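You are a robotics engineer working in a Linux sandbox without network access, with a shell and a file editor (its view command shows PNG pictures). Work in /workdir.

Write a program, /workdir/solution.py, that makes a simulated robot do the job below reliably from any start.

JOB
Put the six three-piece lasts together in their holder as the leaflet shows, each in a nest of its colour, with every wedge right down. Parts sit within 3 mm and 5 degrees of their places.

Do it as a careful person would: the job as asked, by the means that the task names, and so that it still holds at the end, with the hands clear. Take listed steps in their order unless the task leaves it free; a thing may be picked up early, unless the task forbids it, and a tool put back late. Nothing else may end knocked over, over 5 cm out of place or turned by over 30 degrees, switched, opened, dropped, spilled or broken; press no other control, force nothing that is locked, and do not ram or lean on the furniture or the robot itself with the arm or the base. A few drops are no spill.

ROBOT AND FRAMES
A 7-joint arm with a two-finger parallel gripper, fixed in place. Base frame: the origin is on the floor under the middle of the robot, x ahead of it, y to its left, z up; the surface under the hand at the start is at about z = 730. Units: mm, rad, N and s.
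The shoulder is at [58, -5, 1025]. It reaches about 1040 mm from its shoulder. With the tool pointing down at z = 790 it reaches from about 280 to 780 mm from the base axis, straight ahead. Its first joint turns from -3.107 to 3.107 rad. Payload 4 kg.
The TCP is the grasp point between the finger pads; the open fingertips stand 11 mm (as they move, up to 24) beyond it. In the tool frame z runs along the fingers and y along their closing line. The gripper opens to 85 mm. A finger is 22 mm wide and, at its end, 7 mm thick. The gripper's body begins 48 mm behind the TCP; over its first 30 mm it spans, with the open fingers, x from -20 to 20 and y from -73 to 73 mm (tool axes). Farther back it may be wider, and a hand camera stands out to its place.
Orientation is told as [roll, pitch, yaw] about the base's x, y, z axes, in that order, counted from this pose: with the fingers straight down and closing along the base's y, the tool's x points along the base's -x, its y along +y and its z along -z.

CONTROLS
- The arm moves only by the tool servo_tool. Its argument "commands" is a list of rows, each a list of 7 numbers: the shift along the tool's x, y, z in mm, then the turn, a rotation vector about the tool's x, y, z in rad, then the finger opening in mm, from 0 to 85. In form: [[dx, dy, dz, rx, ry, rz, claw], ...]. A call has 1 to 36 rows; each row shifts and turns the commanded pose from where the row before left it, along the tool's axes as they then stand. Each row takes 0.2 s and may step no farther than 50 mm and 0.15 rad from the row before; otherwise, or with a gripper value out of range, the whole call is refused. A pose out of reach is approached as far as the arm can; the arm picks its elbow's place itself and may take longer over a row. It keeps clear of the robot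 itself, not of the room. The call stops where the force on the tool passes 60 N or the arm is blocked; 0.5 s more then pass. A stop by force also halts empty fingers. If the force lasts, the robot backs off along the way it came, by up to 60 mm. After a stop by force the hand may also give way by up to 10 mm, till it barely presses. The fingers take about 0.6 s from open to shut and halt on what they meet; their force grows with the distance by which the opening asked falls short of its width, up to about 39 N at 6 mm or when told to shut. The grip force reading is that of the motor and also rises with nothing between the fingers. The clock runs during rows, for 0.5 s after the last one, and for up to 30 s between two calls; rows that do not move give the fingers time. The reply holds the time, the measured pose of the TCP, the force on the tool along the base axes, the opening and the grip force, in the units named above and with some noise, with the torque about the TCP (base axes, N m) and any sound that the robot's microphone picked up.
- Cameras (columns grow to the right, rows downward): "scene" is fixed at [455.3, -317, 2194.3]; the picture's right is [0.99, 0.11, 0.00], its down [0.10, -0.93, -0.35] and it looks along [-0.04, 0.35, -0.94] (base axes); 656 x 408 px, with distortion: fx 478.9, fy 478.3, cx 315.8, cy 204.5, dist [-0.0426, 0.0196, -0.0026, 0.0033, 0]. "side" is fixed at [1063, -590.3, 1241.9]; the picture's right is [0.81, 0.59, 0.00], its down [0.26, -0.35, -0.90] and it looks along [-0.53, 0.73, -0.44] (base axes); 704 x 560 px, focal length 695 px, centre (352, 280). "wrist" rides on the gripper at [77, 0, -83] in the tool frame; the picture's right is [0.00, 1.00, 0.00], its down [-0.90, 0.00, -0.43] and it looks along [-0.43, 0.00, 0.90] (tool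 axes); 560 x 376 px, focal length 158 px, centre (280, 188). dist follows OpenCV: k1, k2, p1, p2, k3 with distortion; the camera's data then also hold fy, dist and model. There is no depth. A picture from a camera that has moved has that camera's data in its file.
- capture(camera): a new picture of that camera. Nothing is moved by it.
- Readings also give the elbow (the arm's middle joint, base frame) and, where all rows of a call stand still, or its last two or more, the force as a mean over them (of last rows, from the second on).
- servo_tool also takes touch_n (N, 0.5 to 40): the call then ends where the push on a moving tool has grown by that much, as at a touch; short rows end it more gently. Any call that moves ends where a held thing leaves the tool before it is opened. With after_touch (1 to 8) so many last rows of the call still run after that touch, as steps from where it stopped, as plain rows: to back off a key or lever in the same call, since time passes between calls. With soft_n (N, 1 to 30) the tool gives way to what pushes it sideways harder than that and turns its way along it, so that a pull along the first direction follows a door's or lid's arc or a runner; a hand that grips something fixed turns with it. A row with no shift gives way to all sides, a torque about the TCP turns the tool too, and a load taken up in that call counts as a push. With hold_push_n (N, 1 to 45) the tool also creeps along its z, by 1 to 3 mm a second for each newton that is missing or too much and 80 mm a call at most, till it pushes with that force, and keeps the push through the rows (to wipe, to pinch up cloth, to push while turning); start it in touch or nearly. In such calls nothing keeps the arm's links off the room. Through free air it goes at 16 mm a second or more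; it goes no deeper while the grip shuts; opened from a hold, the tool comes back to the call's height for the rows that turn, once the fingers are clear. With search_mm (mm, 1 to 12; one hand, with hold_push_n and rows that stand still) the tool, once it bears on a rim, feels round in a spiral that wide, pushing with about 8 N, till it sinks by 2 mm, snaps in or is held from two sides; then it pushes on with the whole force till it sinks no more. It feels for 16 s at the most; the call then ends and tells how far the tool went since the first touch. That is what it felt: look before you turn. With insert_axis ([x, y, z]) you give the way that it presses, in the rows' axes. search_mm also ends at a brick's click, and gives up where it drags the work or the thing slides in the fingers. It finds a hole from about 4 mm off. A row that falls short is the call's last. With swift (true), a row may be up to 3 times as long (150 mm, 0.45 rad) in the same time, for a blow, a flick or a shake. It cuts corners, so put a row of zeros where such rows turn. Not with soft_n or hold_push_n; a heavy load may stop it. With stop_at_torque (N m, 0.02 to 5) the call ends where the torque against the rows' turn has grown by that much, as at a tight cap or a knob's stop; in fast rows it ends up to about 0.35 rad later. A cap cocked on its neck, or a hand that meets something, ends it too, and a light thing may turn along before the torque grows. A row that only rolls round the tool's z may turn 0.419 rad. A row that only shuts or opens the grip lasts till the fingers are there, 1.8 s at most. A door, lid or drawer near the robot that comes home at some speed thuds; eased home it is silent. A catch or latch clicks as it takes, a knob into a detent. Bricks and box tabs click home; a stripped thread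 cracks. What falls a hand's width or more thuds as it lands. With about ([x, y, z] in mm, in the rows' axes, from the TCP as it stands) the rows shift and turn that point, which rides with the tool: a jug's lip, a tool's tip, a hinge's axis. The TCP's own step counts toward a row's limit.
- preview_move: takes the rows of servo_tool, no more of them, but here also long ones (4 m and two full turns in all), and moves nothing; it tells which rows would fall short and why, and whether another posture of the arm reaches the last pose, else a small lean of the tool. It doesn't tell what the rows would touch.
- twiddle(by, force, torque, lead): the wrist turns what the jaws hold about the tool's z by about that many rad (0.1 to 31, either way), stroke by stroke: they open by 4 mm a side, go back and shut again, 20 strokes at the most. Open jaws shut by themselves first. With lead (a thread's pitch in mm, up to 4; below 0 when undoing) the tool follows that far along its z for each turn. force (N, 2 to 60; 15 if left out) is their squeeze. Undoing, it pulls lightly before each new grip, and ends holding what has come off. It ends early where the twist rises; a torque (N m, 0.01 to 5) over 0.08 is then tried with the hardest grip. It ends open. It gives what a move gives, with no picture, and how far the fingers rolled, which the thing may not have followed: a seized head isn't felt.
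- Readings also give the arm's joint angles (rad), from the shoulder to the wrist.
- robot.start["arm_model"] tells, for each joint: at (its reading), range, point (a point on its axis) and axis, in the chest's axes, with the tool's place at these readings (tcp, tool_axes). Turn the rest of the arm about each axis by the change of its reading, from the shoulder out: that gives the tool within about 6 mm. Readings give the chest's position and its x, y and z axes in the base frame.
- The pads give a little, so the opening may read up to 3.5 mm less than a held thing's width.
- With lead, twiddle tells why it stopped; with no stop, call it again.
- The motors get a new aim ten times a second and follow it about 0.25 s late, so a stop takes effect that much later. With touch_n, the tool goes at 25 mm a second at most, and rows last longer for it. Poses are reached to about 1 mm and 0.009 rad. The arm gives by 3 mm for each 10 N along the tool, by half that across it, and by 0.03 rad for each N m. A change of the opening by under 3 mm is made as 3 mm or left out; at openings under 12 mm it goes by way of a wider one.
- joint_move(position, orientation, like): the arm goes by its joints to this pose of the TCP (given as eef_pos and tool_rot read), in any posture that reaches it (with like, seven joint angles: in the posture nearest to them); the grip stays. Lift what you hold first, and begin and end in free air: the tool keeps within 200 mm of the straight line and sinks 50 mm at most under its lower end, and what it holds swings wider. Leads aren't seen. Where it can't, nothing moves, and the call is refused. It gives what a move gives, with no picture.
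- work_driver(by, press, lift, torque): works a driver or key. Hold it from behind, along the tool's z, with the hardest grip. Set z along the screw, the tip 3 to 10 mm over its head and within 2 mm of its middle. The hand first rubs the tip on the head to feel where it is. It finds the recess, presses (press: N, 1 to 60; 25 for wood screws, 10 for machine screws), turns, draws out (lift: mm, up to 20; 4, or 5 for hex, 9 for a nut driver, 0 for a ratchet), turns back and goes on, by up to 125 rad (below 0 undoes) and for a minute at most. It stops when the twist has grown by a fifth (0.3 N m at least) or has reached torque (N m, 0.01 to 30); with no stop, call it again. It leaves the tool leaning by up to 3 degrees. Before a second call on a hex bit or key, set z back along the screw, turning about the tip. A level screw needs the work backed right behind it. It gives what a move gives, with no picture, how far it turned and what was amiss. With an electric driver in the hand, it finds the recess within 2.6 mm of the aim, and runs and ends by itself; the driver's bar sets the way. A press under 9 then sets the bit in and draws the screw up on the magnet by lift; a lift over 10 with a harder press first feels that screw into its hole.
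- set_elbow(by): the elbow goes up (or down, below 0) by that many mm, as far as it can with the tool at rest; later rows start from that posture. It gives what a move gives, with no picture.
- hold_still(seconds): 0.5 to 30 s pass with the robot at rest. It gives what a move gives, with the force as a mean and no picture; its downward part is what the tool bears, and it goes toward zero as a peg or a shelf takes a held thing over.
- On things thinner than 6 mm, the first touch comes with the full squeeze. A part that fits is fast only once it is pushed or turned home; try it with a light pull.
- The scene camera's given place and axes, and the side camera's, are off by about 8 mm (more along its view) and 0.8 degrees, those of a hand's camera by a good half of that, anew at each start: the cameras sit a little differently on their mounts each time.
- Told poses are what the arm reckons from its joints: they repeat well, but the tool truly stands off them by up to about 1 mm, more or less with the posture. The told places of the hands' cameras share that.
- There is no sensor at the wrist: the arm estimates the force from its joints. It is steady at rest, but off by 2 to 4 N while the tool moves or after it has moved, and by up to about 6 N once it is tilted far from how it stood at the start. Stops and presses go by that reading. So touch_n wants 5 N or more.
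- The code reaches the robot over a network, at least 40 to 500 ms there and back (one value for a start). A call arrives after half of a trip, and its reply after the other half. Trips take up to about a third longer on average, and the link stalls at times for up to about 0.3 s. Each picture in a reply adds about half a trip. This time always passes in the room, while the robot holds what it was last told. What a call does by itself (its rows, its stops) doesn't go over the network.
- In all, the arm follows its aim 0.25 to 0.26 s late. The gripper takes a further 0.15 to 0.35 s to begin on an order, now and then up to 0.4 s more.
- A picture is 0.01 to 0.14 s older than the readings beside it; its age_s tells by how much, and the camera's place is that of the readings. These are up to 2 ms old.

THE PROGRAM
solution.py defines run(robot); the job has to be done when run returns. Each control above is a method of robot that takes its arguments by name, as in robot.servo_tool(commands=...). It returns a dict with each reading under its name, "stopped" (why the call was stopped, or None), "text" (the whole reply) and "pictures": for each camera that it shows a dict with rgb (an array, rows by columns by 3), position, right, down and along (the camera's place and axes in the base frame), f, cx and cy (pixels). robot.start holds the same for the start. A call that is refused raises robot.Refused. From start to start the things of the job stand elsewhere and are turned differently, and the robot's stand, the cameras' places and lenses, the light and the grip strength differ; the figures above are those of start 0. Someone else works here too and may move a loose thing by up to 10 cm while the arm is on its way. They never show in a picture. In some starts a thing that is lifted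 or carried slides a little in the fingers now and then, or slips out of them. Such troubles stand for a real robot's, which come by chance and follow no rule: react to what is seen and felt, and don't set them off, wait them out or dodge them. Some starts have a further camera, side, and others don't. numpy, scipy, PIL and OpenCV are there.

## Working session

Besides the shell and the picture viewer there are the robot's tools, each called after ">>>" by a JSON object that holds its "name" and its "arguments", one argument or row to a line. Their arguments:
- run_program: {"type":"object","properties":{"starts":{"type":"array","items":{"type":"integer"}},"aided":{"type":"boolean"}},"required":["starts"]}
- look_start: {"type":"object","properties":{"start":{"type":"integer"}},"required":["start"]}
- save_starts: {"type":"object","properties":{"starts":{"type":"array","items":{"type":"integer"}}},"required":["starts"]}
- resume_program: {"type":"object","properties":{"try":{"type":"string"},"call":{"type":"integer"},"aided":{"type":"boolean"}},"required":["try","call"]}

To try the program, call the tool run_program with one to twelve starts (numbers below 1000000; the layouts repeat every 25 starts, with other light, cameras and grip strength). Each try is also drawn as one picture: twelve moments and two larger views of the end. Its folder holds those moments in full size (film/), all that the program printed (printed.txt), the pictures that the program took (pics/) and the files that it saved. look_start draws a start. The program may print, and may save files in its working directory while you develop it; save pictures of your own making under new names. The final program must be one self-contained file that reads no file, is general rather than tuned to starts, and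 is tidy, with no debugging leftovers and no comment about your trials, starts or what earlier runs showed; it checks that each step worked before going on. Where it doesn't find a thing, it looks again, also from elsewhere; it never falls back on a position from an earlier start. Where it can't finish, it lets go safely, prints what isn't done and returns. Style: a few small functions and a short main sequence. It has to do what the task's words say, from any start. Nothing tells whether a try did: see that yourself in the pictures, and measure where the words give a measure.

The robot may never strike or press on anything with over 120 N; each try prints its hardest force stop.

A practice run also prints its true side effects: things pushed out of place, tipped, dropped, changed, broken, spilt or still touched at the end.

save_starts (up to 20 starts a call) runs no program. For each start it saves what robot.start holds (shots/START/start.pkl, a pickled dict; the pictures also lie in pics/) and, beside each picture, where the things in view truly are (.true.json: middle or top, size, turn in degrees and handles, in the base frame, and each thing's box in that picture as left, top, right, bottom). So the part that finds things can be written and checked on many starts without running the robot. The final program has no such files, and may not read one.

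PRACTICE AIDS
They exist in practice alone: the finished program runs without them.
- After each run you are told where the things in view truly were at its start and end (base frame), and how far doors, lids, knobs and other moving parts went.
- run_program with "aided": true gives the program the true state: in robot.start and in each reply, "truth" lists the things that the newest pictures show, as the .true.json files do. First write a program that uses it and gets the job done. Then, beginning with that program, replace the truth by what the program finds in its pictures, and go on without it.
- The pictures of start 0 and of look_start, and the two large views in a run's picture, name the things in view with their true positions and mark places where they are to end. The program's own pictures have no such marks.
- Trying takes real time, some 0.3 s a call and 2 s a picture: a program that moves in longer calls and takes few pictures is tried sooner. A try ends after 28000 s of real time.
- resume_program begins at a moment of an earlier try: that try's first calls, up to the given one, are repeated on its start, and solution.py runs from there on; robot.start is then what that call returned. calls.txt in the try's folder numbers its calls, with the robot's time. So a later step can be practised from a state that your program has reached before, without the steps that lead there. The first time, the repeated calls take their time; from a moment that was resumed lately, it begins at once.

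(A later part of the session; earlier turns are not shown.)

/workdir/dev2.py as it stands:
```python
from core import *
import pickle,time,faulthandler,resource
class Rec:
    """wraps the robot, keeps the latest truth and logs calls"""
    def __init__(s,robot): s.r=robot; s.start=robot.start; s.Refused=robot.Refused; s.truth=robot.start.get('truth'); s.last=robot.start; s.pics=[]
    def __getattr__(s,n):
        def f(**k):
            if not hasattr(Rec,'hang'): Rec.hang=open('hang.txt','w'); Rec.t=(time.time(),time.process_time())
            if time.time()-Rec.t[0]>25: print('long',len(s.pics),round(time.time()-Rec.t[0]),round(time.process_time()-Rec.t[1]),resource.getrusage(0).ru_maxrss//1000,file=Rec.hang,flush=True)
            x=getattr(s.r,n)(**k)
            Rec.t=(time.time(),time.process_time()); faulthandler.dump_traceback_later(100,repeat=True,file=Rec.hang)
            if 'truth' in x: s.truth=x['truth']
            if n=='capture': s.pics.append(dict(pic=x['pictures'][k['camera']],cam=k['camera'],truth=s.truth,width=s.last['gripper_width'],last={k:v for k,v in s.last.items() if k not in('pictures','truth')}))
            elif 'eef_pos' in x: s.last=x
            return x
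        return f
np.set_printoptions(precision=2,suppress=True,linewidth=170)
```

```bash
cd /workdir && cat src/60_bench.py src/70_hands.py src/80_main.py
```

```text
# ---------------------------------------------------------------- keeping track of the bench

def trust(mm, degrees):
    """Weights for a pose that is known to within so much, along and about all axes or each one."""
    return np.diag(np.r_[np.ones(3) / mm, np.full(3, 57.3) / degrees])


class Bench:
    """What is known of the holder and the pieces, and the looks that keep it up to date."""

    def __init__(self, arm):
        self.arm, self.holder, self.pieces = arm, None, []
        self.fillings = Counter()  # how often a piece of each kind was set into each nest
        self.failures = Counter()  # how many moves with each shape went wrong since one was last set in

    def look_at(self, spots, distance=190, roll=0, side=0):
        views = []
        for tool in (viewpoint(spot, distance, roll, side) for spot in spots):
            if tool is not None:
                self.arm.travel(tool)
                views.append(self.arm.look())
        return views

    def calibrate(self, views, holder, reaches):
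        """Learns from the rims where the holder stands and how the hand camera truly sits. Gives the match."""
        weights = np.diag([0, 0, 8, 4e3, 4e3, 0, 1, 1, 0.6, 400, 400, 400])
        self.holder, change, match = fit_holder(views, holder, [], reaches, weights)
        self.arm.mount = self.arm.mount @ change
        return match

    def find_holder(self):
        """Finds the holder, and gives the pictures taken of it."""
        for azimuth in (None, 0, 45, -45):
            self.arm.mount = np.eye(4)
            views = [self.arm.look()] if azimuth is None else self.look_at([turn("z", azimuth) @ [600, 0, HOLDER_Z]], 400)
            score, holder = spot_holder(views[0])
            if score < 0.04:
                continue
            views = self.look_at([holder[:3, 3]], 280)
            holder = spot_holder(views[0])[1]
            for along, roll, side in ((-120, 90, 0), (-120, 0, 30), (0, 0, 30), (0, 0, -30), (120, 0, -30), (120, -90, 0)):
                views += self.look_at([carry(holder, np.array([along, -10.0, 0]))], 190, roll, side)
            if self.calibrate(views, holder, (18, 18, 14, 14, 10, 10, 7, 7, 5, 3, 2, 1.5, 1.5)) > 0.55:
                return views
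        raise Trouble("the holder was not found")

    def others(self, piece):
        return [other for other in self.pieces if other is not piece]

    def sight(self, piece, views, reach, weights, pose=None):
        """The piece as the pictures show it, looked for within a reach (mm) of its pose or another."""
        guess = piece if pose is None else Piece(piece.shape, pose)
        return refine(guess, views, self.holder, self.others(piece), np.r_[np.geomspace(reach, 1.5, reach + 1), 1.5], weights)

    def anchor(self, view):
        """Moves a view's camera and tool to where the rims show them to be."""
        seen = fit_holder([view], self.holder, self.pieces, (3, 2, 1.5, 1.5), trust(0.7, 0.2))[0]
        view.camera, view.tool = (self.holder @ inv(seen) @ pose for pose in (view.camera, view.tool))
        return view

    def take_stock(self, views):
        """Follows the known pieces in fresh pictures, drops those that are gone, and adds new ones."""
        views, wedges = [self.anchor(view) for view in views], [self.wedge_in(nest) for nest in range(6)]
        fast = [self.occupant(kind, nest) for kind in KINDS[:2] for nest in range(6) if self.wedged(nest)]
        for piece in list(self.pieces):
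            showing = good_views(views, piece.middle)
            if len(showing) >= 3 and piece not in wedges:
                seen = self.sight(piece, showing, 4, trust(3, 3))
                NOTE("lost", piece.shape.name, seen.match, piece.middle) if seen.match < 0.43 else 0
                piece.pose, piece.match = seen.pose, seen.match
                if seen.match < (0.3 if piece in fast else 0.43):
                    self.pieces.remove(piece)
        fresh = find_pieces(views, self.holder, self.pieces)
        NOTE("new", len(self.pieces), [(p.shape.name, p.match, p.middle, p.pose[2, 2]) for p in fresh]) if self.pieces and fresh else 0
        self.pieces += fresh
        for nest in range(6):
            self.seek_wedge(views, nest)

    def seek_wedge(self, views, nest):
        """Looks afresh for a wedge between a toe and a heel, where only its height is open."""
        shape, place, known = shape_for("wedge", nest), nest_pose(self.holder, nest), self.wedge_in(nest)
        missing = shape in FULL_SET - self.counts() and self.occupant("heel", nest) and not self.blockers("wedge", nest)
        showing = good_views(views, carry(place, UP * 50))
        if len(showing) >= 3 and (known or missing):
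            self.pieces = self.others(known)
            guesses = (Piece(shape, raised(place, height)) for height in range(0, 50, 6))
            best = max((self.sight(guess, showing, 4, trust((1, 1, 5), 1)) for guess in guesses), key=lambda piece: piece.match)
            NOTE("seek", nest, best.match, best.pose[2, 3] - place[2, 3])
            if best.match > (0.3 if self.fillings["wedge", nest] else 0.42):
                self.pieces.append(best)

    def inspect(self, spot):
        """Takes stock of what stands round a spot."""
        axes = turn("z", bearing(spot) + 25 * (self.failures.total() % 3 - 1))
        offsets = np.array([(60, 80, 0), (-30, 90, 0), (-30, -90, 0), (60, -80, 0)])
        self.take_stock(self.look_at(np.r_[spot[:2], HOLDER_Z] + offsets @ axes.T))

    def survey(self, shift=0, of_holder=None):
        """Takes stock of the whole bench, with a closer look at whatever is in doubt.
        Together with pictures of the empty holder, the new ones make the calibration finer."""
        along = np.linspace(540, -540, 9) + shift
        spots = [(u, v, 0) for k, v in enumerate((50, -90, -230)) for u in along[::(-1) ** k]]
        views = self.look_at(carry(self.holder, np.array(spots)))
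        if of_holder:
            self.calibrate(of_holder + views, self.holder, (4, 3, 3, 2, 2, 1.5, 1.5))
        self.take_stock(views)
        surplus = self.counts() - FULL_SET
        for piece in [piece for piece in self.loose() if piece.match < 0.55 or piece.shape in surplus]:
            if piece in self.pieces:
                self.pieces.remove(piece)
                self.inspect(piece.middle)

    def review(self):
        """Takes stock of the holder."""
        spots = [(u, v, 0) for k, v in enumerate((70, -50)) for u in np.linspace(-260, 260, 5)[::(-1) ** k]]
        self.take_stock(self.look_at(carry(self.holder, np.array(spots))))

    def counts(self):
        return Counter(piece.shape for piece in self.pieces)

    def stranger(self, view, spot):
        """Whether the picture shows paint near a spot that no known piece or rim accounts for."""
        known = view.hand | view.cover([piece.outer for piece in self.pieces], 5)
        near = view.cover([np.r_[spot[:2], HOLDER_Z] + turn("z", np.arange(0, 360, 30)[:, None])[:, :, 0] * 100])
        on_bench = view.cover([carry(self.holder, corners((-570, -280, -24), (570, 130, -24)))])
        paint = (view.paint.max(0) > 0.6) & near & on_bench & ~known
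        size = int(12 * view.f / (view.camera[2, 3] - HOLDER_Z))
        return cv2.erode(paint.astype("u1"), np.ones((size, size), "u1"), borderValue=0).sum() > 20

    def misfit(self, piece, nest):
        """How far a piece is from its place in a nest, as a share of the 3 mm and 5 degrees allowed."""
        place = nest_pose(self.holder, nest)
        if piece is self.wedge_in(nest):
            return (piece.pose - place)[2, 3] / 3
        return max(norm(piece.middle - carry(place, piece.shape.middle)) / 3, degrees_between(piece.pose, place) / 5)

    def wedge_in(self, nest):
        """The wedge that stands in a nest, right down or not."""
        place = nest_pose(self.holder, nest)
        return next((piece for piece in self.pieces if piece.shape is shape_for("wedge", nest) and piece.pose[2, 2] > 0.99
                     and norm((piece.pose - place)[:2, 3]) < 5 and piece.pose[2, 3] < place[2, 3] + 48), None)

    def wedged(self, nest):
        return self.wedge_in(nest) is not None or self.fillings["wedge", nest] > 0

    def occupant(self, kind, nest, slack=None):
        """The piece that sits in a place. One that was set in repeatedly may use up more of what is
        allowed, and one that a wedge holds fast goes where the wedge goes."""
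        slack = slack or (3 if kind != "wedge" and self.wedged(nest) else min(0.7 + 0.1 * self.fillings[kind, nest], 0.95))
        fitting = (piece for piece in self.pieces if piece.shape is shape_for(kind, nest))
        return next((piece for piece in fitting if self.misfit(piece, nest) < slack), None)

    def vacancies(self, kinds):
        return [place for place in product(kinds, range(6)) if self.occupant(*place) is None]

    def loose(self):
        seated = [self.occupant(*place) for place in product(KINDS, range(6))]
        return [piece for piece in self.pieces if piece not in seated]

    def blockers(self, kind, nest):
        """The pieces on a nest, but for its own toe and heel where they are not what is to be set in."""
        mates = [self.occupant(mate, nest, 3) for mate in KINDS[:2] if mate != kind]
        local = inv(self.holder @ frame(((nest - 2.5) * PITCH, 0, 0)))
        return [piece for piece in self.pieces if piece not in mates
                and (np.abs(carry(local, piece.outer)[:, :2]) < (45, 75)).all(1).any()]


# ---------------------------------------------------------------- moving a piece

class Move:
    """Takes one piece by a grasp and sets it down at a target, checking each step."""

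    def __init__(self, bench, piece, grasp, target, nest=None):
        self.bench, self.arm, self.piece, self.grasp = bench, bench.arm, piece, grasp
        self.origin, self.target, self.nest = piece.pose, target, nest
        self.held = None  # the piece's pose in the tool's frame
        self.wary = bench.failures[piece.shape] < 3  # where looking again has not cleared things up, the hand feels its way

    def run(self):
        NOTE(">>", self.piece.shape.name, "nest", self.nest, self.piece.middle, "lean", lean_of(self.origin @ self.grasp.tool), lean_of(self.target @ self.grasp.tool), self.target[:2, 3], "up", self.origin[2, 2], self.target[2, 2], "c", self.grasp.cost)
        try:
            self.take()
            if self.nest is None or self.piece.shape.kind != "wedge":
                self.set_down()
                self.let_go()
                self.confirm()
            else:
                self.push_home(self.target if self.piece is self.bench.wedge_in(self.nest) else self.let_in())
                self.let_go()
            if self.nest is not None:
                self.bench.fillings[self.piece.shape.kind, self.nest] += 1
                self.bench.failures[self.piece.shape] = 0
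        except (Trouble, self.arm.robot.Refused) as trouble:
            print(f"The {self.piece.shape.name} was not moved as planned: {trouble}.")
            NOTE("!!", str(trouble))
            self.bench.failures[self.piece.shape] += 1
            self.recover()

    def take(self):
        arm, piece, grasp = self.arm, self.piece, self.grasp
        tool, arm.claw = piece.pose @ grasp.tool, grasp.opening
        rise = piece.outer[:, 2].max() + 22 - lowest(tool, grasp.opening)
        if not arm.travel(backed_off(tool, rise)):
            raise Trouble("the way to it was blocked")
        view = arm.look()
        seen = self.bench.sight(piece, [view], 4, trust(0.8, 0.5))
        NOTE("pre", seen.match, seen.middle - piece.middle, degrees_between(seen.pose, piece.pose), self.bench.stranger(view, piece.middle))
        doubtful = seen.match < 0.4 or self.bench.stranger(view, piece.middle)
        if seen.match < 0.25 or norm(seen.middle - piece.middle) > 4 or (self.wary and doubtful):
            raise Trouble("things are not where they were")
        self.origin, tool = seen.pose, seen.pose @ grasp.tool
        arm.move(backed_off(tool, rise - 8))
        if not arm.move(tool, 10, touch_n=12):
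            raise Trouble("the fingers met something")
        arm.grip(0)
        self.held = inv(arm.tool) @ seen.pose
        self.held[1, 3] = inv(grasp.tool)[1, 3]
        NOTE("grip", arm.width, grasp.width, arm.force)
        if not -8 < arm.width - grasp.width < 4:
            self.let_go()
            raise Trouble("the grip missed")

    def check_grip(self):
        if self.arm.width < 0.6 * self.grasp.width:
            raise Trouble("it slipped")

    def check_hold(self, view):
        """Finds how the piece now sits in the fingers."""
        self.check_grip()
        guess = Piece(self.piece.shape, view.tool @ self.held)
        seen = self.bench.sight(self.piece, [view], 6, trust(1.5, 2), guess.pose)
        NOTE("hold", seen.match, (seen.middle - guess.middle) @ view.tool[:3, :3], Rotation.from_matrix(inv(view.tool)[:3, :3] @ seen.pose[:3, :3] @ self.held[:3, :3].T).as_rotvec(degrees=True), self.arm.width)
        if seen.match < 0.6:
            slides = (frame((x, 0, z), turn("y", angle)) for x, z, angle in product((-7, 0, 7), (0, 7, 14), (-24, -12, 0, 12, 24)))
            slid = max((self.bench.sight(self.piece, [view], 6, trust(3, 4), view.tool @ slide @ self.held) for slide in slides),
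                       key=lambda piece: piece.match)
            NOTE("slid", slid.match, (slid.middle - guess.middle) @ view.tool[:3, :3], degrees_between(slid.pose, guess.pose))
            seen = slid if slid.match > seen.match + 0.07 else seen
        if seen.match < 0.45:
            raise Trouble("it sits askew in the fingers")
        self.held, self.piece.pose = inv(view.tool) @ seen.pose, seen.pose

    def tool_for(self, pose, height=0):
        return raised(pose, height) @ inv(self.held)

    def carry_to(self, pose, height):
        """Carries the piece to a height over a pose, and takes a look there."""
        arrived = self.arm.travel(self.tool_for(pose, height), carry(self.held, self.piece.shape.outer))
        self.piece.pose = self.arm.tool @ self.held
        self.check_grip()
        if not arrived:
            raise Trouble("the way was blocked")
        return self.arm.look()

    def bring(self, height):
        """Brings the piece over its target. Gives the motion from what the rims show to what the arm reckons."""
        self.arm.move(raised(self.arm.aim, 35), 12)
        self.check_hold(self.arm.look())
        view = self.carry_to(self.target, CLEAR_Z - self.target[2, 3])
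        self.check_hold(view)
        if self.wary and self.bench.stranger(view, self.target[:3, 3]):
            raise Trouble("something is in its way")
        view = self.carry_to(self.target, height) if self.target[2, 3] + height < CLEAR_Z else view
        told = view.tool
        self.check_hold(self.bench.anchor(view))
        NOTE("anchor", (told @ inv(view.tool) @ self.target)[:3, 3] - self.target[:3, 3], degrees_between(told, view.tool))
        return told @ inv(view.tool)

    def lower(self, pose, height, step, **options):
        """Lowers the piece toward a height over a pose. Gives the height that it has reached."""
        self.arm.move(self.tool_for(pose, height), step, **options)
        self.piece.pose = self.arm.tool @ self.held
        NOTE("low", height, (inv(pose) @ self.piece.pose)[:3, 3], (inv(self.target) @ self.piece.pose)[:2, 3], degrees_between(pose, self.piece.pose), bool(self.arm.stopped), self.arm.force)
        self.check_grip()
        return self.piece.pose[2, 3] - pose[2, 3]

    def set_down(self):
        """Sets a toe a little ahead and a heel a little back, so that the wedge binds only when it is nearly down."""
        room = 0.7 if self.piece.shape.kind == "toe" else -0.6
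        target = self.bring(22) @ self.target @ frame((0, room, 0))
        self.arm.move(self.tool_for(target, 7), 8)
        self.lower(target, -3, 1.2, touch_n=6)
        self.piece.pose = self.target

    def let_in(self):
        """Lets the wedge's tongues into the grooves of the toe and the heel. Gives the pose at which it is home."""
        top = HEIGHT * SIZES[self.piece.shape.colour]
        toe, heel = (self.bench.occupant(kind, self.nest) for kind in KINDS[:2])
        home = glide(toe.pose, heel.pose, 2)[0]
        home = self.bring(top + 14) @ frame((*home[:2, 3], self.target[2, 3]), turn("z", bearing(home[:, 0])))
        self.arm.move(self.tool_for(home, top + 4), 6)
        if self.lower(home, top - 16, 1.5, touch_n=10) > top - 6:
            self.arm.move(self.tool_for(home, top + 14), 4)
            raise Trouble("it missed the grooves")
        return home

    def push_home(self, home):
        """Pushes the wedge, which fits snugly, harder and harder till it is down and sinks no more.
        What the arm gives way sideways is made up for."""
        aim, height = home, (self.arm.tool @ self.held - home)[2, 3]
        for goal in np.r_[np.arange(height - 10, -3, -10), np.arange(-7, -50, -7)]:
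            before, height = height, self.lower(aim, goal, 4)
            aim = frame((self.tool_for(home) - self.arm.tool)[:3, 3] * [0.7, 0.7, 0]) @ aim
            if (goal < -10 and height < 2 and before - height < 0.7) or self.arm.force[2] > 42:
                break
        self.arm.move(self.tool_for(home, height - 1), 8)
        self.piece.pose = raised(self.target, height * (height > 1))

    def let_go(self):
        self.held, opening = None, max(self.grasp.opening, self.arm.width + 8)
        self.arm.grip(min(self.arm.width + 14, opening) if standing(self.origin) else opening)
        self.arm.move(backed_off(self.arm.aim, 55), 15)

    def confirm(self):
        """Checks that the piece stands where it was set down. One that was turned over is looked for afresh."""
        if not standing(self.origin):
            self.bench.pieces.remove(self.piece)
            self.bench.inspect(self.piece.middle)
            return
        view = self.bench.anchor(self.arm.look())
        seen = self.bench.sight(self.piece, [view], 3, trust((2, 2, 0.3), (0.5, 0.5, 3)))
        NOTE("conf", seen.match, (seen.middle - self.piece.middle) @ self.target[:3, :3], degrees_between(seen.pose, self.piece.pose))
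        if seen.match < 0.4:
            raise Trouble("it is not seen where it was set down")
        self.piece.pose = seen.pose

    def recover(self):
        """Puts back what is still held, which may now hang lower, and takes stock wherever the piece may be."""
        spots = [self.piece.middle]
        if self.held is not None and self.arm.width > 5:
            back, load = self.tool_for(self.origin, -5), carry(self.held, self.piece.shape.outer)
            if norm((back - self.arm.aim)[:2, 3]) > 5:
                self.arm.travel(raised(back, 60), np.r_[load, load + [0, 0, 45]])
            self.arm.move(back, 2, touch_n=6)
            self.piece.pose = self.arm.tool @ self.held
            spots.insert(0, self.piece.middle)
            self.let_go()
        elif self.held is not None or self.bench.failures[self.piece.shape] % 2 == 0:
            self.bench.pieces.remove(self.piece)
        for spot in spots:
            self.bench.inspect(spot)


# ---------------------------------------------------------------- the job

def next_move(bench, kinds):
    """The best move toward filling the next places: straight in, by way of a free spot, or making room."""
    def planner(piece):
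        return Planner(bench.holder, piece, bench.others(piece), bench.failures[piece.shape])

    vacancies, loose = bench.vacancies(kinds), bench.loose()
    blockers = {nest: bench.blockers(kind, nest) for kind, nest in vacancies if kind == vacancies[0][0]}
    wanted = [(piece, nest) for nest, piece in product(blockers, loose) if piece.shape is shape_for(vacancies[0][0], nest)]
    ready = [(piece, nest) for piece, nest in wanted if set(blockers[nest]) <= {piece}]
    ways = [(*way, piece, nest) for piece, nest in ready if (way := planner(piece).into_nest(piece.pose, nest))]
    if ways:
        _, grasp, piece, nest = min(ways, key=lambda way: way[0] + 2 * bench.failures[way[2].shape])
        return Move(bench, piece, grasp, nest_pose(bench.holder, nest), nest)
    neighbours = sorted(((norm(other.middle - piece.middle), other) for piece, _ in ready for other in loose
                         if other is not piece), key=lambda pair: pair[0])
    in_the_way = sorted(sum(blockers.values(), []), key=lambda piece: -piece.outer[:, 2].max())
    in_the_way += [other for distance, other in neighbours if distance < 140]
    for piece, nest in ready + [(piece, None) for piece in dict.fromkeys(in_the_way)]:
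        way = planner(piece).via_free_spot(nest)
        if way:
            return Move(bench, piece, *way)
    return None


def fill(bench, kinds):
    """Moves pieces till a look over the holder shows all those of some kinds in their places."""
    searches = 0
    for _ in range(45):
        if not bench.vacancies(kinds):
            bench.review()
            NOTE("review", [(p.match, bench.misfit(p, n)) for k, n in product(kinds, range(6)) for p in [bench.occupant(k, n, 5)] if p])
            if not bench.vacancies(kinds):
                return
        move = None if FULL_SET - bench.counts() and searches == 0 else next_move(bench, kinds)
        if move:
            move.run()
        elif searches < 4:
            searches += 1
            bench.survey(shift=35 * (-1) ** searches)
        else:
            raise Trouble("a piece cannot be found or taken")
    raise Trouble("too many moves have failed")


def run(robot):
    bench = Bench(Arm(robot))
    try:
        bench.arm.unwind()
        bench.survey(of_holder=bench.find_holder())
        for count in (1, 2, 3):
            fill(bench, KINDS[:count])
        print("All six lasts are in their nests.")
    except (Trouble, robot.Refused) as trouble:
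        undone = [f"{shape_for(*place).name} in nest {place[1] + 1}" for place in bench.vacancies(KINDS)]
        print(f"Stopped, as {trouble}. Not done: {', '.join(undone)}.")
    bench.arm.travel(within_reach(raised(bench.arm.aim, 80)))
```

```bash
cd /workdir && ls runs | tail -20; ls runs/027_start62; ls start0/pics; cat shots/0/pics/*scene.true.json | head -c 1500; cat t_w.py; cat t_tr.py
```

```text
023_start30
023_start35
023_start46
023_start47
023_start48
023_start49
024_start31
025_start31
026_start50
026_start51
026_start52
026_start53
026_start56
026_start61
027_start54
027_start57
027_start58
027_start59
027_start62
027_start64
calls.txt
film
film.png
hang.txt
log.pkl
notes.txt
pics
printed.txt
solution.py
000_scene.json
000_scene.png
000_side.json
000_side.png
000_wrist.json
000_wrist.png
{"time_s": 0.0, "things": [{"name": "left last toe", "centre": [313.0, 614.0, 763.0], "size": [49.0, 66.0, 52.0], "yaw": -156.0, "tilt": 12, "foot_top_z": [729.0, 796.0], "box": [295, 92, 310, 109]}, {"name": "last heel", "centre": [804.0, -162.0, 765.0], "size": [38.0, 39.0, 52.0], "yaw": -70.0, "tilt": 0, "foot_top_z": [739.0, 791.0], "box": [432, 338, 449, 353]}, {"name": "last wedge", "centre": [578.0, 133.0, 772.0], "size": [38.0, 29.0, 66.0], "yaw": 179.0, "tilt": 0, "foot_top_z": [739.0, 805.0], "box": [363, 234, 376, 247]}, {"name": "right last toe", "centre": [882.0, -83.0, 765.0], "size": [49.0, 66.0, 52.0], "yaw": 83.0, "tilt": 0, "foot_top_z": [739.0, 791.0], "box": [455, 314, 482, 331]}, {"name": "last heel", "centre": [108.0, 477.0, 756.0], "size": [38.0, 39.0, 52.0], "yaw": 75.0, "tilt": 0, "foot_top_z": [730.0, 782.0], "box": [231, 125, 245, 141]}, {"name": "last wedge", "centre": [425.0, 282.0, 772.0], "size": [38.0, 29.0, 66.0], "yaw": -99.0, "tilt": 0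, "foot_top_z": [739.0, 805.0], "box": [320, 187, 329, 201]}, {"name": "left last toe", "centre": [888.0, 66.0, 767.0], "size": [53.0, 71.0, 55.0], "yaw": 168.0, "tilt": 0, "foot_top_z": [739.0, 794.0], "box": [458, 259, 479, 284]}, {"name": "last heel", "centre": [315.0, 291.0, 767.0], "size": [41.0, 41.0, 55.0], "yaw": 96.0, "tilt": 0, "foot_top_z": [739.0, 794.0], "box": [286, 181, 298, 195]}, {"name": "last wedge", "centre": [411.0, 122.0, 774.0], "size": [41.0, 30.0, 69.0], "yaw": -33.0, "tilt": 0, "foot_tfrom t_end import *
import re
R=[]
for d in sorted(sum([glob.glob(f'runs/{p}*') for p in sys.argv[1:]],[])):
    if 'All six' not in open(d+'/printed.txt').read(): continue
    L=pickle.load(open(d+'/log.pkl','rb')); H=L['holder']; _,_,x=judge(L['pics'][-1]['truth'],H); H=true_frame(H)
    def state(k,nest):
        o={}
        for t in L['pics'][k]['truth']:
            kind=t['name'].split()[-1]; c=carry(inv(H),np.array(t['centre'],float))-nominal(kind,nest)
            if norm(c[:2])<12: o[kind]=(*c[:2],((t['yaw']-bearing(H[:,0]))+90)%180-90,t['tilt'])
        return o
    cur=None
    for l in open(d+'/notes.txt'):
        if '>>' in l:
            m=re.search(r'wedge nest (\d)',l); cur=m and dict(d=d[5:],nest=int(m[1]),low=[]); 
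            if cur: R.append(cur)
        elif cur and ' par ' in l: cur['par']=list(map(float,l.split()[2:]))
        elif cur and ' low ' in l:
            a=[np.array(x.split(),float) for x in re.findall(r'\[([^\]]*)\]',l)]; k=int(l.split('|')[0])
            cur['low'].append((*a[1],a[0][2],*a[2])); cur['pre']=state(k-1,cur['nest']); cur['post']=state(-1,cur['nest'])
R=[r for r in R if r['low'] and len(r['pre'])==3 and len(r['post'])==3]
pickle.dump(R,open('w.pkl','wb'))
for r in sorted(R,key=lambda r:(r['nest']//2,r['post']['toe'][1]-r['post']['heel'][1])):
    a,b=r['pre'],r['post']; lo=np.array(r['low'])
    print(r['d'][:3],r['d'][9:],r['nest'],'pre t%4.1f h%4.1f dx%4.1f'%(a['toe'][1],a['heel'][1],a['toe'][0]-a['heel'][0]),'post t%4.1f w%4.1f h%4.1f T%d%d'%(b['toe'][1],b['wedge'][1],b['heel'][1],b['wedge'][3],b['heel'][3]),r.get('par'),'eng %.0f'%max([q[2] for q in lo if q[5]>lo[0][5]*(lo[0][5]<4)+3.5]),'F %.0f'%np.median([q[5] for q in lo if 2<q[2]<20]))
from t_end import *
def trace(d,nest):
    L=log(d); H=L['holder']; _,_,x=judge(L['pics'][-1]['truth'],H); H=true_frame(H); last=None
    for k,e in enumerate(L['pics']):
        s=[]
        for t in e['truth']:
            kind=t['name'].split()[-1]; c=carry(inv(H),np.array(t['centre'],float))-nominal(kind,nest)
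            if norm(c[:2])<12: s.append(f"{kind} {c.round(1)} y{((t['yaw']-bearing(H[:,0]))+90)%180-90:.0f} t{t['tilt']}")
        s=sorted(s)
        if s!=last: print(k+1,e['tag'],*s)
        last=s
    on=False
    for l in open(glob.glob(f'runs/{d}*')[0]+'/notes.txt'):
        if '>>' in l: on=f'wedge nest {nest}' in l
        if on and ('low' in l or '>>' in l or 'anchor' in l): print('   ',l.rstrip())
for a in sys.argv[1:]: print(a); d,n=a.split(':'); trace(d,int(n))
```

View /workdir/start0/pics/000_side.png

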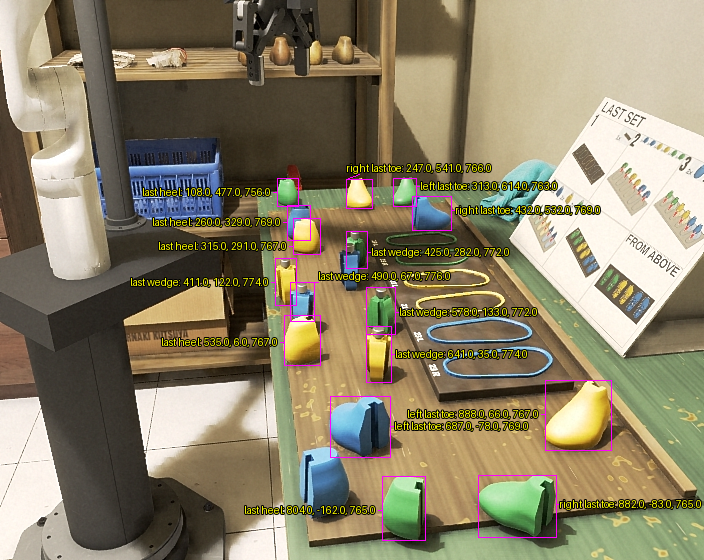

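```bash
cd /workdir && export OMP_NUM_THREADS=1 OPENBLAS_NUM_THREADS=1 && python3 t_tr.py 027_start62:5 027_start64:2 027_start57:4 027_start54:2 027_start59:4 2>&1 | cut -c1-200
```

```text
027_start62:5
1 find_holder
86 carry_to toe [-0.9  0.7 87.6] y0 t2
87 carry_to toe [-0.9  0.7 22.6] y1 t1
88 confirm toe [-0.2  1.4  0.6] y1 t0
161 carry_to toe [-0.2  1.4  0.6] y1 t0 wedge [-0.6  0.6 86.8] y0 t1
162 carry_to toe [-0.2  1.4  0.6] y1 t0 wedge [-0.6  0.6 72.8] y0 t1
163 look_at toe [-0.9  2.1  0.6] y2 t1 wedge [2.2 2.  0.8] y2 t0
    158|897 >> blue wedge nest 5 [495.6 90.9 768.4] lean 5.08 5.01 [755.4 113.5] up 1.00 1.00 c 0.49
    162|912 anchor [-0.3 -0.2 0.4] 0.01
    162|918 low 42.70 [-0.2 0.7 42.1] [0.7 0.8] 0.07 False [0.2 -2.0 0.3]
    162|919 low 32.09 [-0.0 0.6 30.8] [0.8 0.7] 0.10 False [-0.5 -1.9 0.3]
    162|921 low 22.09 [-0.8 0.7 21.3] [-0.0 0.2] 0.07 False [-0.1 -1.0 -0.3]
    162|922 low 12.09 [0.1 1.5 19.3] [1.5 1.0] 0.31 False [-0.5 -0.7 7.3]
    162|924 low 2.09 [0.4 1.8 10.5] [1.5 0.8] 0.27 False [-2.0 -0.8 9.6]
    162|925 low -7.00 [0.7 1.9 2.2] [1.4 0.7] 0.31 False [-2.1 -1.1 10.9]
    162|926 low -14.00 [0.7 1.9 -1.6] [1.2 0.5] 0.48 False [-2.2 -0.7 14.0]
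    162|928 low -21.00 [0.6 2.3 -1.7] [1.2 1.1] 0.39 False [-6.0 -0.6 22.1]
027_start64:2
1 find_holder
43 carry_to toe [-0.1 -0.4 88.6] y-1 t2
44 carry_to toe [ 0.9 -0.4 22.6] y-0 t1
45 confirm toe [-0.1 -1.4  0.6] y-0 t0
149 carry_to heel [ 0.3 -0.7 86.6] y1 t0 toe [-0.1 -1.4  0.6] y-0 t0
150 carry_to heel [ 0.3 -0.7 21.6] y-0 t1 toe [-0.1 -1.4  0.6] y-0 t0
151 confirm heel [ 0.3 -0.7  0.6] y1 t0 toe [-0.1 -1.4  0.6] y-0 t0
184 carry_to heel [ 0.3 -0.7  0.6] y1 t0 toe [-0.1 -1.4  0.6] y-0 t0 wedge [ 0.3  0.3 87.7] y-1 t1
185 carry_to heel [ 0.3 -0.7  0.6] y1 t0 toe [-0.1 -1.4  0.6] y-0 t0 wedge [ 0.3  0.3 68.7] y-0 t1
186 look_at heel [ 0.3 -2.7  0.6] y-0 t0 toe [-0.1  0.6  0.6] y1 t0 wedge [ 0.3 -1.7  0.7] y-0 t1
    181|834 >> yellow wedge nest 2 [466.5 -55.4 767.5] lean 0.61 0.04 [667.1 -53.9] up 1.00 1.00 c 0.54
    185|846 anchor [0.2 -0.3 0.5] 0.09
    185|850 low 38.71 [0.4 -0.0 38.6] [0.9 -1.2] 0.25 False [-0.1 -0.9 0.2]
    185|852 low 28.65 [-0.1 2.1 36.4] [0.4 0.9] 0.40 False [-1.5 -1.6 10.0]
    185|853 low 18.65 [-0.4 3.2 27.0] [0.2 0.9] 0.60 False [-1.0 -0.8 9.7]
    185|854 low 8.65 [-0.7 3.1 17.5] [0.1 -0.2] 0.60 False [-1.7 0.0 9.6]
    185|855 low -1.35 [-0.3 3.0 6.0] [0.8 -0.4] 0.67 False [-0.8 0.5 7.9]
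    185|856 low -7.00 [-0.2 2.4 -0.3] [0.8 -0.9] 0.49 False [-1.2 0.4 7.7]
    185|857 low -14.00 [-0.7 4.0 -0.6] [0.0 1.0] 0.77 False [-2.8 0.0 16.8]
027_start57:4
1 find_holder
48 carry_to toe [-0.5  0.6 80.6] y1 t1
49 carry_to toe [ 0.5  0.6 21.6] y-0 t0
50 confirm toe [0.5 0.6 0.6] y-1 t0
101 carry_to heel [-0.   1.5 87.6] y-0 t1 toe [0.5 0.6 0.6] y-1 t0
102 carry_to heel [-0.   1.5 22.6] y-0 t0 toe [0.5 0.6 0.6] y-1 t0
103 confirm heel [-1.   1.5  0.6] y-0 t0 toe [0.5 0.6 0.6] y-1 t0
153 take heel [-2.   1.5  0.6] y-2 t0 toe [-0.5  1.6  0.6] y-2 t0
154 bring heel [-2.   0.5  0.6] y-2 t0 toe [-0.5  1.6  0.6] y-2 t0
157 take heel [-2.   1.5  0.6] y-2 t0 toe [-0.5  1.6  0.6] y-2 t0
    148|682 >> blue wedge nest 4 [431.5 180.1 768.2] lean 0.42 0.03 [566.4 -19.8] up 1.00 1.00 c 0.48
    152|696 anchor [0.2 0.5 -0.4] 0.18
    152|701 low 42.70 [-0.6 -0.3 47.5] [-1.2 1.0] 0.35 True [1.0 0.0 1.9]
    152|702 low 37.53 [0.4 3.1 44.8] [-0.2 4.4] 0.83 False [0.5 0.3 10.7]
    152|703 low 27.53 [0.7 2.9 35.7] [-0.2 2.7] 0.77 False [1.2 -0.9 12.6]
    152|705 low 17.53 [0.6 3.1 25.7] [-0.4 2.6] 0.71 False [-1.8 -2.5 12.7]
    152|706 low 7.53 [0.9 2.7 15.7] [-0.1 1.9] 0.72 False [0.9 0.2 13.0]
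    152|707 low -2.47 [0.5 2.5 4.4] [-0.9 1.9] 0.83 False [0.7 -0.1 8.9]
    152|708 low -7.00 [-0.0 1.5 -1.1] [-1.2 1.2] 0.59 False [-1.0 -0.4 8.2]
    152|709 low -14.00 [-0.4 1.2 -2.3] [-1.1 1.4] 0.58 False [-4.5 1.2 19.3]
    152|710 low -21.00 [-1.1 1.1 -2.7] [-1.4 1.6] 0.75 False [-7.9 2.7 30.9]
027_start54:2
1 find_holder
66 carry_to toe [-0.1 -0.6 86.6] y0 t0
67 carry_to toe [-0.1 -0.6 21.6] y-1 t1
68 confirm toe [-0.1  0.8  0.6] y0 t0
131 carry_to heel [ 0.3  0.8 86.6] y-1 t0 toe [-0.1  0.8  0.6] y0 t0
132 carry_to heel [ 0.3 -0.6 20.6] y0 t0 toe [-0.1  0.8  0.6] y0 t0
133 confirm heel [ 0.3 -0.6  0.6] y0 t0 toe [-0.1  0.8  0.6] y0 t0
176 carry_to heel [ 0.3 -0.6  0.6] y0 t0 toe [-0.1  0.8  0.6] y0 t0 wedge [ 0.3  1.1 87.7] y1 t0
177 carry_to heel [ 0.3 -0.6  0.6] y0 t0 toe [-0.1  0.8  0.6] y0 t0 wedge [-0.4  0.4 68.7] y0 t0
178 look_at heel [ 1.7 -0.6  0.6] y1 t0 toe [0.6 1.5 0.6] y1 t0 wedge [ 0.3 -0.3  0.7] y1 t0
    173|888 >> yellow wedge nest 2 [260.8 -442.1 767.0] lean 0.33 0.02 [505.0 -437.6] up 1.00 1.00 c 0.54
    177|903 anchor [0.2 -0.1 0.2] 0.10
    177|908 low 38.71 [0.2 -0.3 39.0] [0.6 -0.7] 0.37 False [0.2 0.0 2.9]
    177|909 low 29.00 [-0.1 -0.6 29.3] [0.2 -1.0] 0.37 False [0.4 -1.2 2.9]
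    177|911 low 19.00 [-0.1 -0.6 18.4] [0.5 -0.8] 0.37 False [0.1 -2.0 3.7]
    177|912 low 9.00 [0.4 0.8 11.7] [1.0 0.6] 0.37 False [0.5 -0.1 7.3]
    177|913 low -1.00 [0.4 0.9 2.0] [0.6 0.0] 0.37 False [0.5 -1.3 6.4]
    177|914 low -7.00 [0.5 1.3 -0.4] [0.7 0.2] 0.42 False [-0.3 0.0 11.8]
    177|915 low -14.00 [0.3 3.4 -0.6] [0.4 2.0] 0.69 False [-1.4 1.7 20.8]
027_start59:4
1 find_holder
73 carry_to toe [ 1.1 -1.4 85.6] y0 t0
74 carry_to toe [-0.4 -0.  20.6] y0 t1
75 confirm toe [-0.4 -0.   0.6] y0 t0
113 carry_to heel [ 0.8  1.7 86.6] y0 t1 toe [-0.4 -0.   0.6] y0 t0
114 carry_to heel [ 0.8  1.7 20.6] y1 t0 toe [-0.4 -0.   0.6] y0 t0
115 confirm heel [0.1 3.8 0.6] y1 t0 toe [-0.4 -0.   0.6] y0 t0
117 bring heel [-0.6  3.1 34.6] y2 t0 toe [-0.4 -0.   0.6] y0 t0
118 carry_to heel [ 0.1 -0.4 88.6] y0 t0 toe [-0.4 -0.   0.6] y0 t0
119 carry_to heel [ 0.1  1.  22.6] y0 t0 toe [-0.4 -0.   0.6] y0 t0
120 confirm heel [-0.6  0.3  0.6] y0 t0 toe [-0.4 -0.   0.6] y0 t0
145 carry_to heel [-0.6  0.3  0.6] y0 t0 toe [-0.4 -0.   0.6] y0 t0 wedge [ 0.8 -0.1 88.8] y0 t1
146 carry_to heel [-0.6  0.3  0.6] y0 t0 toe [-0.4 -0.   0.6] y0 t0 wedge [ 0.1  0.6 73.8] y0 t1
147 take heel [ 0.1 -0.4  0.6] y-1 t0 toe [1.1 1.4 0.6] y0 t0 wedge [0.1 0.6 0.8] y-1 t0
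155 look_at heel [ 0.1 -0.4  0.6] y-1 t0 toe [0.4 2.1 0.6] y0 t0 wedge [0.1 0.6 0.8] y-1 t0
    142|682 >> blue wedge nest 4 [424.1 163.8 768.6] lean 1.03 0.01 [624.7 245.3] up 1.00 1.00 c 0.48
    146|696 anchor [-0.0 0.1 0.5] 0.09
    146|701 low 42.70 [0.1 0.2 43.1] [-0.1 0.0] 0.29 False [-0.1 0.3 1.3]
    146|702 low 33.14 [0.1 0.4 33.5] [-0.1 0.3] 0.29 False [-0.5 0.0 0.9]
    146|703 low 23.14 [0.9 0.1 26.2] [0.4 -0.2] 0.53 False [-2.5 -0.9 5.1]
    146|704 low 13.14 [0.7 1.3 16.9] [0.1 1.1] 0.58 False [0.1 0.6 4.1]
    146|706 low 3.14 [0.8 0.1 6.4] [0.4 -0.7] 0.53 False [-0.4 -0.6 4.0]
    146|707 low -7.00 [1.0 0.3 -1.6] [0.5 -0.0] 0.53 False [-2.3 -0.9 7.4]
    146|708 low -14.00 [1.3 1.7 -1.6] [0.7 1.3] 0.74 False [-4.3 -1.7 17.6]
```

```bash
cd /workdir && export OMP_NUM_THREADS=1 OPENBLAS_NUM_THREADS=1 && cat t_low.py; cat t_conf.py; grep -n -A12 "yellow left toe nest 2" runs/027_start64/notes.txt | cut -c1-170; grep -n -A10 "blue heel nest 4" runs/027_start59/notes.txt | cut -c1-170
```

```text
import re,glob,sys,numpy as np
rows=[]
for d in sorted(sum([glob.glob(f'runs/{p}*') for p in sys.argv[1:]],[])):
    cur=None
    try: txt=open(d+'/notes.txt').read().splitlines()
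    except: continue
    for l in txt:
        w=l.split()
        if w[1]=='>>': cur=dict(name=l.split('>> ')[1].split(' nest')[0],nest=l.split('nest ')[1].split()[0],d=d)
        elif w[1]=='low' and cur and 'wedge' not in cur['name'] and cur['nest']!='None':
            a=[np.array(x.split(),float) for x in re.findall(r'\[([^\]]*)\]',l)]; cur['low']=a[0]; cur['low2']=a[1]; cur['stop']='True' in l; cur['f']=a[2]
        elif w[1]=='conf' and cur and 'low' in cur:
            cur['conf']=np.array(re.findall(r'\[([^\]]*)\]',l)[0].split(),float); cur['m']=float(w[2]); rows.append(cur)
np.set_printoptions(precision=2,suppress=True)
for kind in ('toe','heel'):
    r=[x for x in rows if kind in x['name']]
    for k in ('low','low2','conf','f'):
        a=np.array([x[k] for x in r]); print(kind,k,len(a),a.mean(0),a.std(0),a.min(0),a.max(0))
    a=np.array([x['low2'][:2] for x in r]); b=np.array([x['conf'][:2] for x in r]); print('corr',np.corrcoef(a[:,0],b[:,0])[0,1],np.corrcoef(a[:,1],b[:,1])[0,1],'stop',np.mean([x['stop'] for x in r]),'match',np.percentile([x['m'] for x in r],[0,5,25,50]))
for d in sorted({x['d'] for x in rows}):
    a=np.array([x['low'] for x in rows if x['d']==d]); b=np.array([x['conf'] for x in rows if x['d']==d]); print(d,a.mean(0),a.std(0),b.mean(0),b.std(0))
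from sets import *
import sys
for d in sys.argv[1:]:
    L=log(d); b=Bench(None); b.holder=L['holder']; out=[]; gone=[]
    for k,e in enumerate(L['pics']):
        if e['tag']=='confirm':
            v=view_of(L,k); b.pieces=v.known
            p=min(b.pieces,key=lambda p:norm((p.middle-v.tool[:3,3])[:2]))
            if p.shape.kind!='toe': continue
            b.anchor(v); s=b.sight(p,[v],3,trust((2,2,.3),(.5,.5,3))); out.append(s.match)
            # same look with the guess displaced: what a wrong place gives
            gone.append(max(b.sight(p,[v],3,trust((2,2,.3),(.5,.5,3)),p.pose@frame(o,turn('z',a))).match for o,a in (((0,9,0),0),((0,-9,0),0),((8,0,0),0),((0,0,0),15))))
    print(d,np.array(out),np.array(gone))
11:40|132 >> yellow left toe nest 2 [557.6 -413.2 758.5] lean 4.83 4.99 [667.1 -53.9] up 1.00 1.00 c 5.72
12-41|137 pre 0.88 [-0.2 -0.7 0.1] 0.09 False
13-41|142 grip 51.70 52.56 [-1.7 -0.8 -0.2]
14-42|144 hold 0.89 [0.4 -0.3 1.0] [0.7 1.0 -0.5] 51.70
15-43|148 hold 0.92 [-0.5 -0.5 -0.3] [-0.4 -0.4 1.1] 51.70
16-44|150 hold 0.89 [0.8 0.0 -0.1] [-0.7 -0.5 0.1] 51.70
17-44|150 anchor [0.0 0.4 -1.1] 0.13
18-44|154 low -3 [0.1 -0.2 1.4] [-0.3 0.6] 0.13 True [-0.6 -0.1 1.1]
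19-45|156 conf 0.82 [-0.1 -1.0 0.0] 0.07
20-45|156 >> green left toe nest 0 [711.3 308.4 756.3] lean 15.16 15.01 [668.1 112.4] up 1.00 1.00 c 6.17
21-46|160 pre 0.75 [-0.0 0.1 -0.1] 0.05 False
22-46|166 grip 46.40 47.18 [-0.2 -1.7 -0.3]
23-46|169 stop stopped in row 3: the held thing left the tool; the commande [0.2 -0.1 1.0] 0.18 [0.1 -2.1 -0.8] [0.5 1.0 -0.1 1.0 0.2 0.9 -0.6]
116:110|509 >> blue heel nest 4 [218.3 738.7 757.0] lean 10.26 9.99 [624.7 245.3] up 1.00 1.00 c 1.44
117-111|519 pre 0.85 [-0.2 -0.7 -0.0] 0.16 False
118-111|525 grip 43.30 43.39 [0.1 -0.3 1.1]
119-112|526 hold 0.81 [-0.3 -0.2 0.9] [0.2 0.6 -0.2] 43.30
120-113|535 hold 0.87 [0.0 -0.1 -0.4] [0.1 -0.5 0.4] 43.30
121-114|538 hold 0.75 [-1.8 -0.1 -1.4] [0.2 -4.3 0.5] 43.30
122-114|538 anchor [-0.2 0.2 0.2] 0.20
123-114|542 low -3 [0.2 1.0 2.3] [-0.0 0.4] 0.26 True [-0.4 0.4 1.9]
124-115|544 conf 0.85 [0.7 4.3 -0.1] 1.54
125:115|544 >> blue heel nest 4 [608.6 228.2 781.4] lean 0.30 0.01 [624.7 245.3] up 1.00 1.00 c 1.33
126-116|546 pre 0.83 [-0.3 0.1 0.2] 0.06 False
127-116|553 grip 43.30 43.39 [-0.7 0.0 0.8]
128-117|554 hold 0.76 [-0.8 -0.1 0.7] [-0.0 0.8 -0.1] 43.30
129-118|556 hold 0.76 [0.0 -0.1 -0.1] [0.1 -0.0 0.1] 43.30
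130-119|558 hold 0.72 [-0.1 0.1 0.1] [-0.1 -0.0 0.0] 43.30
131-119|558 anchor [-0.2 0.1 -0.3] 0.14
132-119|562 low -3 [0.1 0.5 -0.0] [-0.1 -0.2] 0.26 False [-2.1 0.5 4.3]
133-120|565 conf 0.85 [0.2 0.3 -0.0] 0.51
134-130|586 review ((0.74 0.25) (0.80 0.25) (0.81 0.36) (0.79 0.39) (0.76 0.36) (0.85 0.43) (0.80 0.19) (0.76 0.30) (0.78 0.19) (0.79 0.28) (0.76 0.13) (0.83 0.42))
135-130|586 >> green wedge nest 1 [306.2 372.2 764.1] lean 1.19 0.01 [449.7 423.0] up 1.00 1.00 c 0.68
```

```bash
cd /workdir && cat sets.py exp.py ed.py build.py; tail -3 runs/027_start64/notes.txt | cut -c1-400
```

```text
from dev2 import *
import glob
def load(d):
    L=pickle.load(open(f'/workdir/runs/{d}/log.pkl','rb')); vs=[]
    for e in L['pics']:
        vs.append(view_of(L,e))
    return L,vs
def view_of(L,e):
    if isinstance(e,int): e=L['pics'][e]
    p=e['pic']
    if p['rgb'].ndim<3: p=dict(p,rgb=cv2.imdecode(p['rgb'],1))
    v=View(p,L['mount']); v.tool=v.told@inv(CAMERA); v.claw=e['width']; v.truth=e['truth']; v.known=pieces_from(e.get('known',[])); return v
def pieces_from(known): return [Piece(shape_of(n.split(' ',1)[1],COLOURS.index(n.split()[0])),T,.8) for n,T in known]
def log(d): return pickle.load(open(glob.glob(f'/workdir/runs/{d}*/log.pkl')[0],'rb'))
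def show(ims,cols,out='/workdir/v/a.png',scale=1):
    ims=[np.clip(i,0,255).astype('u1') for i in ims]
    if scale!=1: ims=[cv2.resize(i,None,fx=scale,fy=scale,interpolation=cv2.INTER_AREA if scale<1 else cv2.INTER_CUBIC) for i in ims]
    while len(ims)%cols: ims.append(ims[0]*0)
    cv2.imwrite(out,np.vstack([np.hstack(ims[i:i+cols]) for i in range(0,len(ims),cols)])[...,::-1])
def truth_parts(truth):
    out=[]
    for t in truth:
        nm=t['name'].replace('last ',''); h=t['size'][2]-(14 if nm=='wedge' else 0); col=0 if h<53.5 else 1 if h<57 else 2
        sh=shape_of(nm,col); c=(sh.points.min(0)+sh.points.max(0))/2; R=turn('z',t['yaw'])
        out.append((sh,frame(np.array(t['centre'])-R@c,R),t))
    return out
def silhouette(v,sh,pose):
    m=np.zeros(v.rgb.shape[:2],'u1'); loc=carry(inv(v.camera)@pose,sh.points)
    if loc[:,2].min()<20: return m
    px=np.round(v.pixels(loc)*16).astype('i4')
    for f in sh.faces[sh.faces.max(1)<sh.painted]: cv2.fillConvexPoly(m,px[f],1,shift=4)
    return m
def overlay(v,pieces,holder=None,n=420,span=None,at=None):
    pts=[]
    for p in pieces:
        l,nr,o,w=p.shape.contour(inv(v.camera)@p.pose,v.f*2); pts+=[(u,(255,0,0) if k else (255,255,0)) for u,k in zip(v.pixels(l),o)]
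    uv=np.array([u for u,c in pts]); c=(uv.min(0)+uv.max(0))/2 if at is None else np.array(at); s=n/(span or np.ptp(uv,axis=0).max()+24)
    if holder is not None:
        for k in range(6): pts+=[(u,(255,0,255)) for u in v.pixels(rim_contour(v,holder,k)[0])]
    im=cv2.warpAffine(255*(v.rgb/255)**.75,np.array([[s,0,n/2-s*c[0]],[0,s,n/2-s*c[1]]]),(n,n),flags=cv2.INTER_CUBIC)
    for u,col in pts: cv2.circle(im,tuple(np.round((u-c)*s+n/2).astype(int).tolist()),1,col,-1)
    return im
import sys; sys.path.insert(0,'/workdir')
from sets import *
import core
def run(robot):
    robot=Rec(robot); B=[]; log=[]
    class Bn(core.Bench):
        def __init__(s,a): super().__init__(a); B.append(s)
    core.Bench=Bn
    look=core.Arm.look
    def lk(s):
        v=look(s); e=robot.pics[-1]; e['known']=[(p.shape.name,p.pose.copy()) for p in B[0].pieces]; e['tag']=sys._getframe(1).f_code.co_name; return v
    core.Arm.look=lk
    core.STAMP=lambda: f"{len(robot.pics)}|{robot.last['time']:.0f}"
    try: core.run(robot)
    finally:
        b=B[0]
        for e in robot.pics: e['pic']=dict(e['pic'],rgb=cv2.imencode('.png',e['pic']['rgb'])[1])
        pickle.dump(dict(pics=robot.pics,holder=b.holder,mount=b.arm.mount,known=[(p.shape.name,p.pose) for p in b.pieces]),open('log.pkl','wb'))
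import re
def sub(f,a,b,n=1):
    p=f'/workdir/src/{f}.py'; t=open(p).read(); assert t.count(a)>=1,(f,a); assert n!=1 or t.count(a)==1,(f,a,t.count(a)); open(p,'w').write(t.replace(a,b))
def between(f,a,z,b):
    p=f'/workdir/src/{f}.py'; t=open(p).read(); i=t.index(a); j=t.index(z,i) if z else len(t); open(p,'w').write(t[:i]+b+t[j:])
import glob,sys
t=''.join(open(f).read() for f in sorted(glob.glob('/workdir/src/*.py'))).rstrip()+'\n'
open('/workdir/core.py','w').write(t)
if 'sol' in sys.argv: open('/workdir/solution.py','w').write(t)
195|885 seek 4 0.61 -0.62
195|885 seek 5 0.62 -1.12
195|885 review ((0.73 0.58) (0.67 0.41) (0.78 0.25) (0.75 0.49) (0.71 0.46) (0.83 0.40) (0.58 0.40) (0.63 0.30) (0.78 1.20) (0.69 0.65) (0.79 0.42) (0.79 0.86) (0.58 -0.20) (0.60 -0.23) (0.57 0.02) (0.57 -0.11) (0.61 -0.21) (0.62 -0.37))
```

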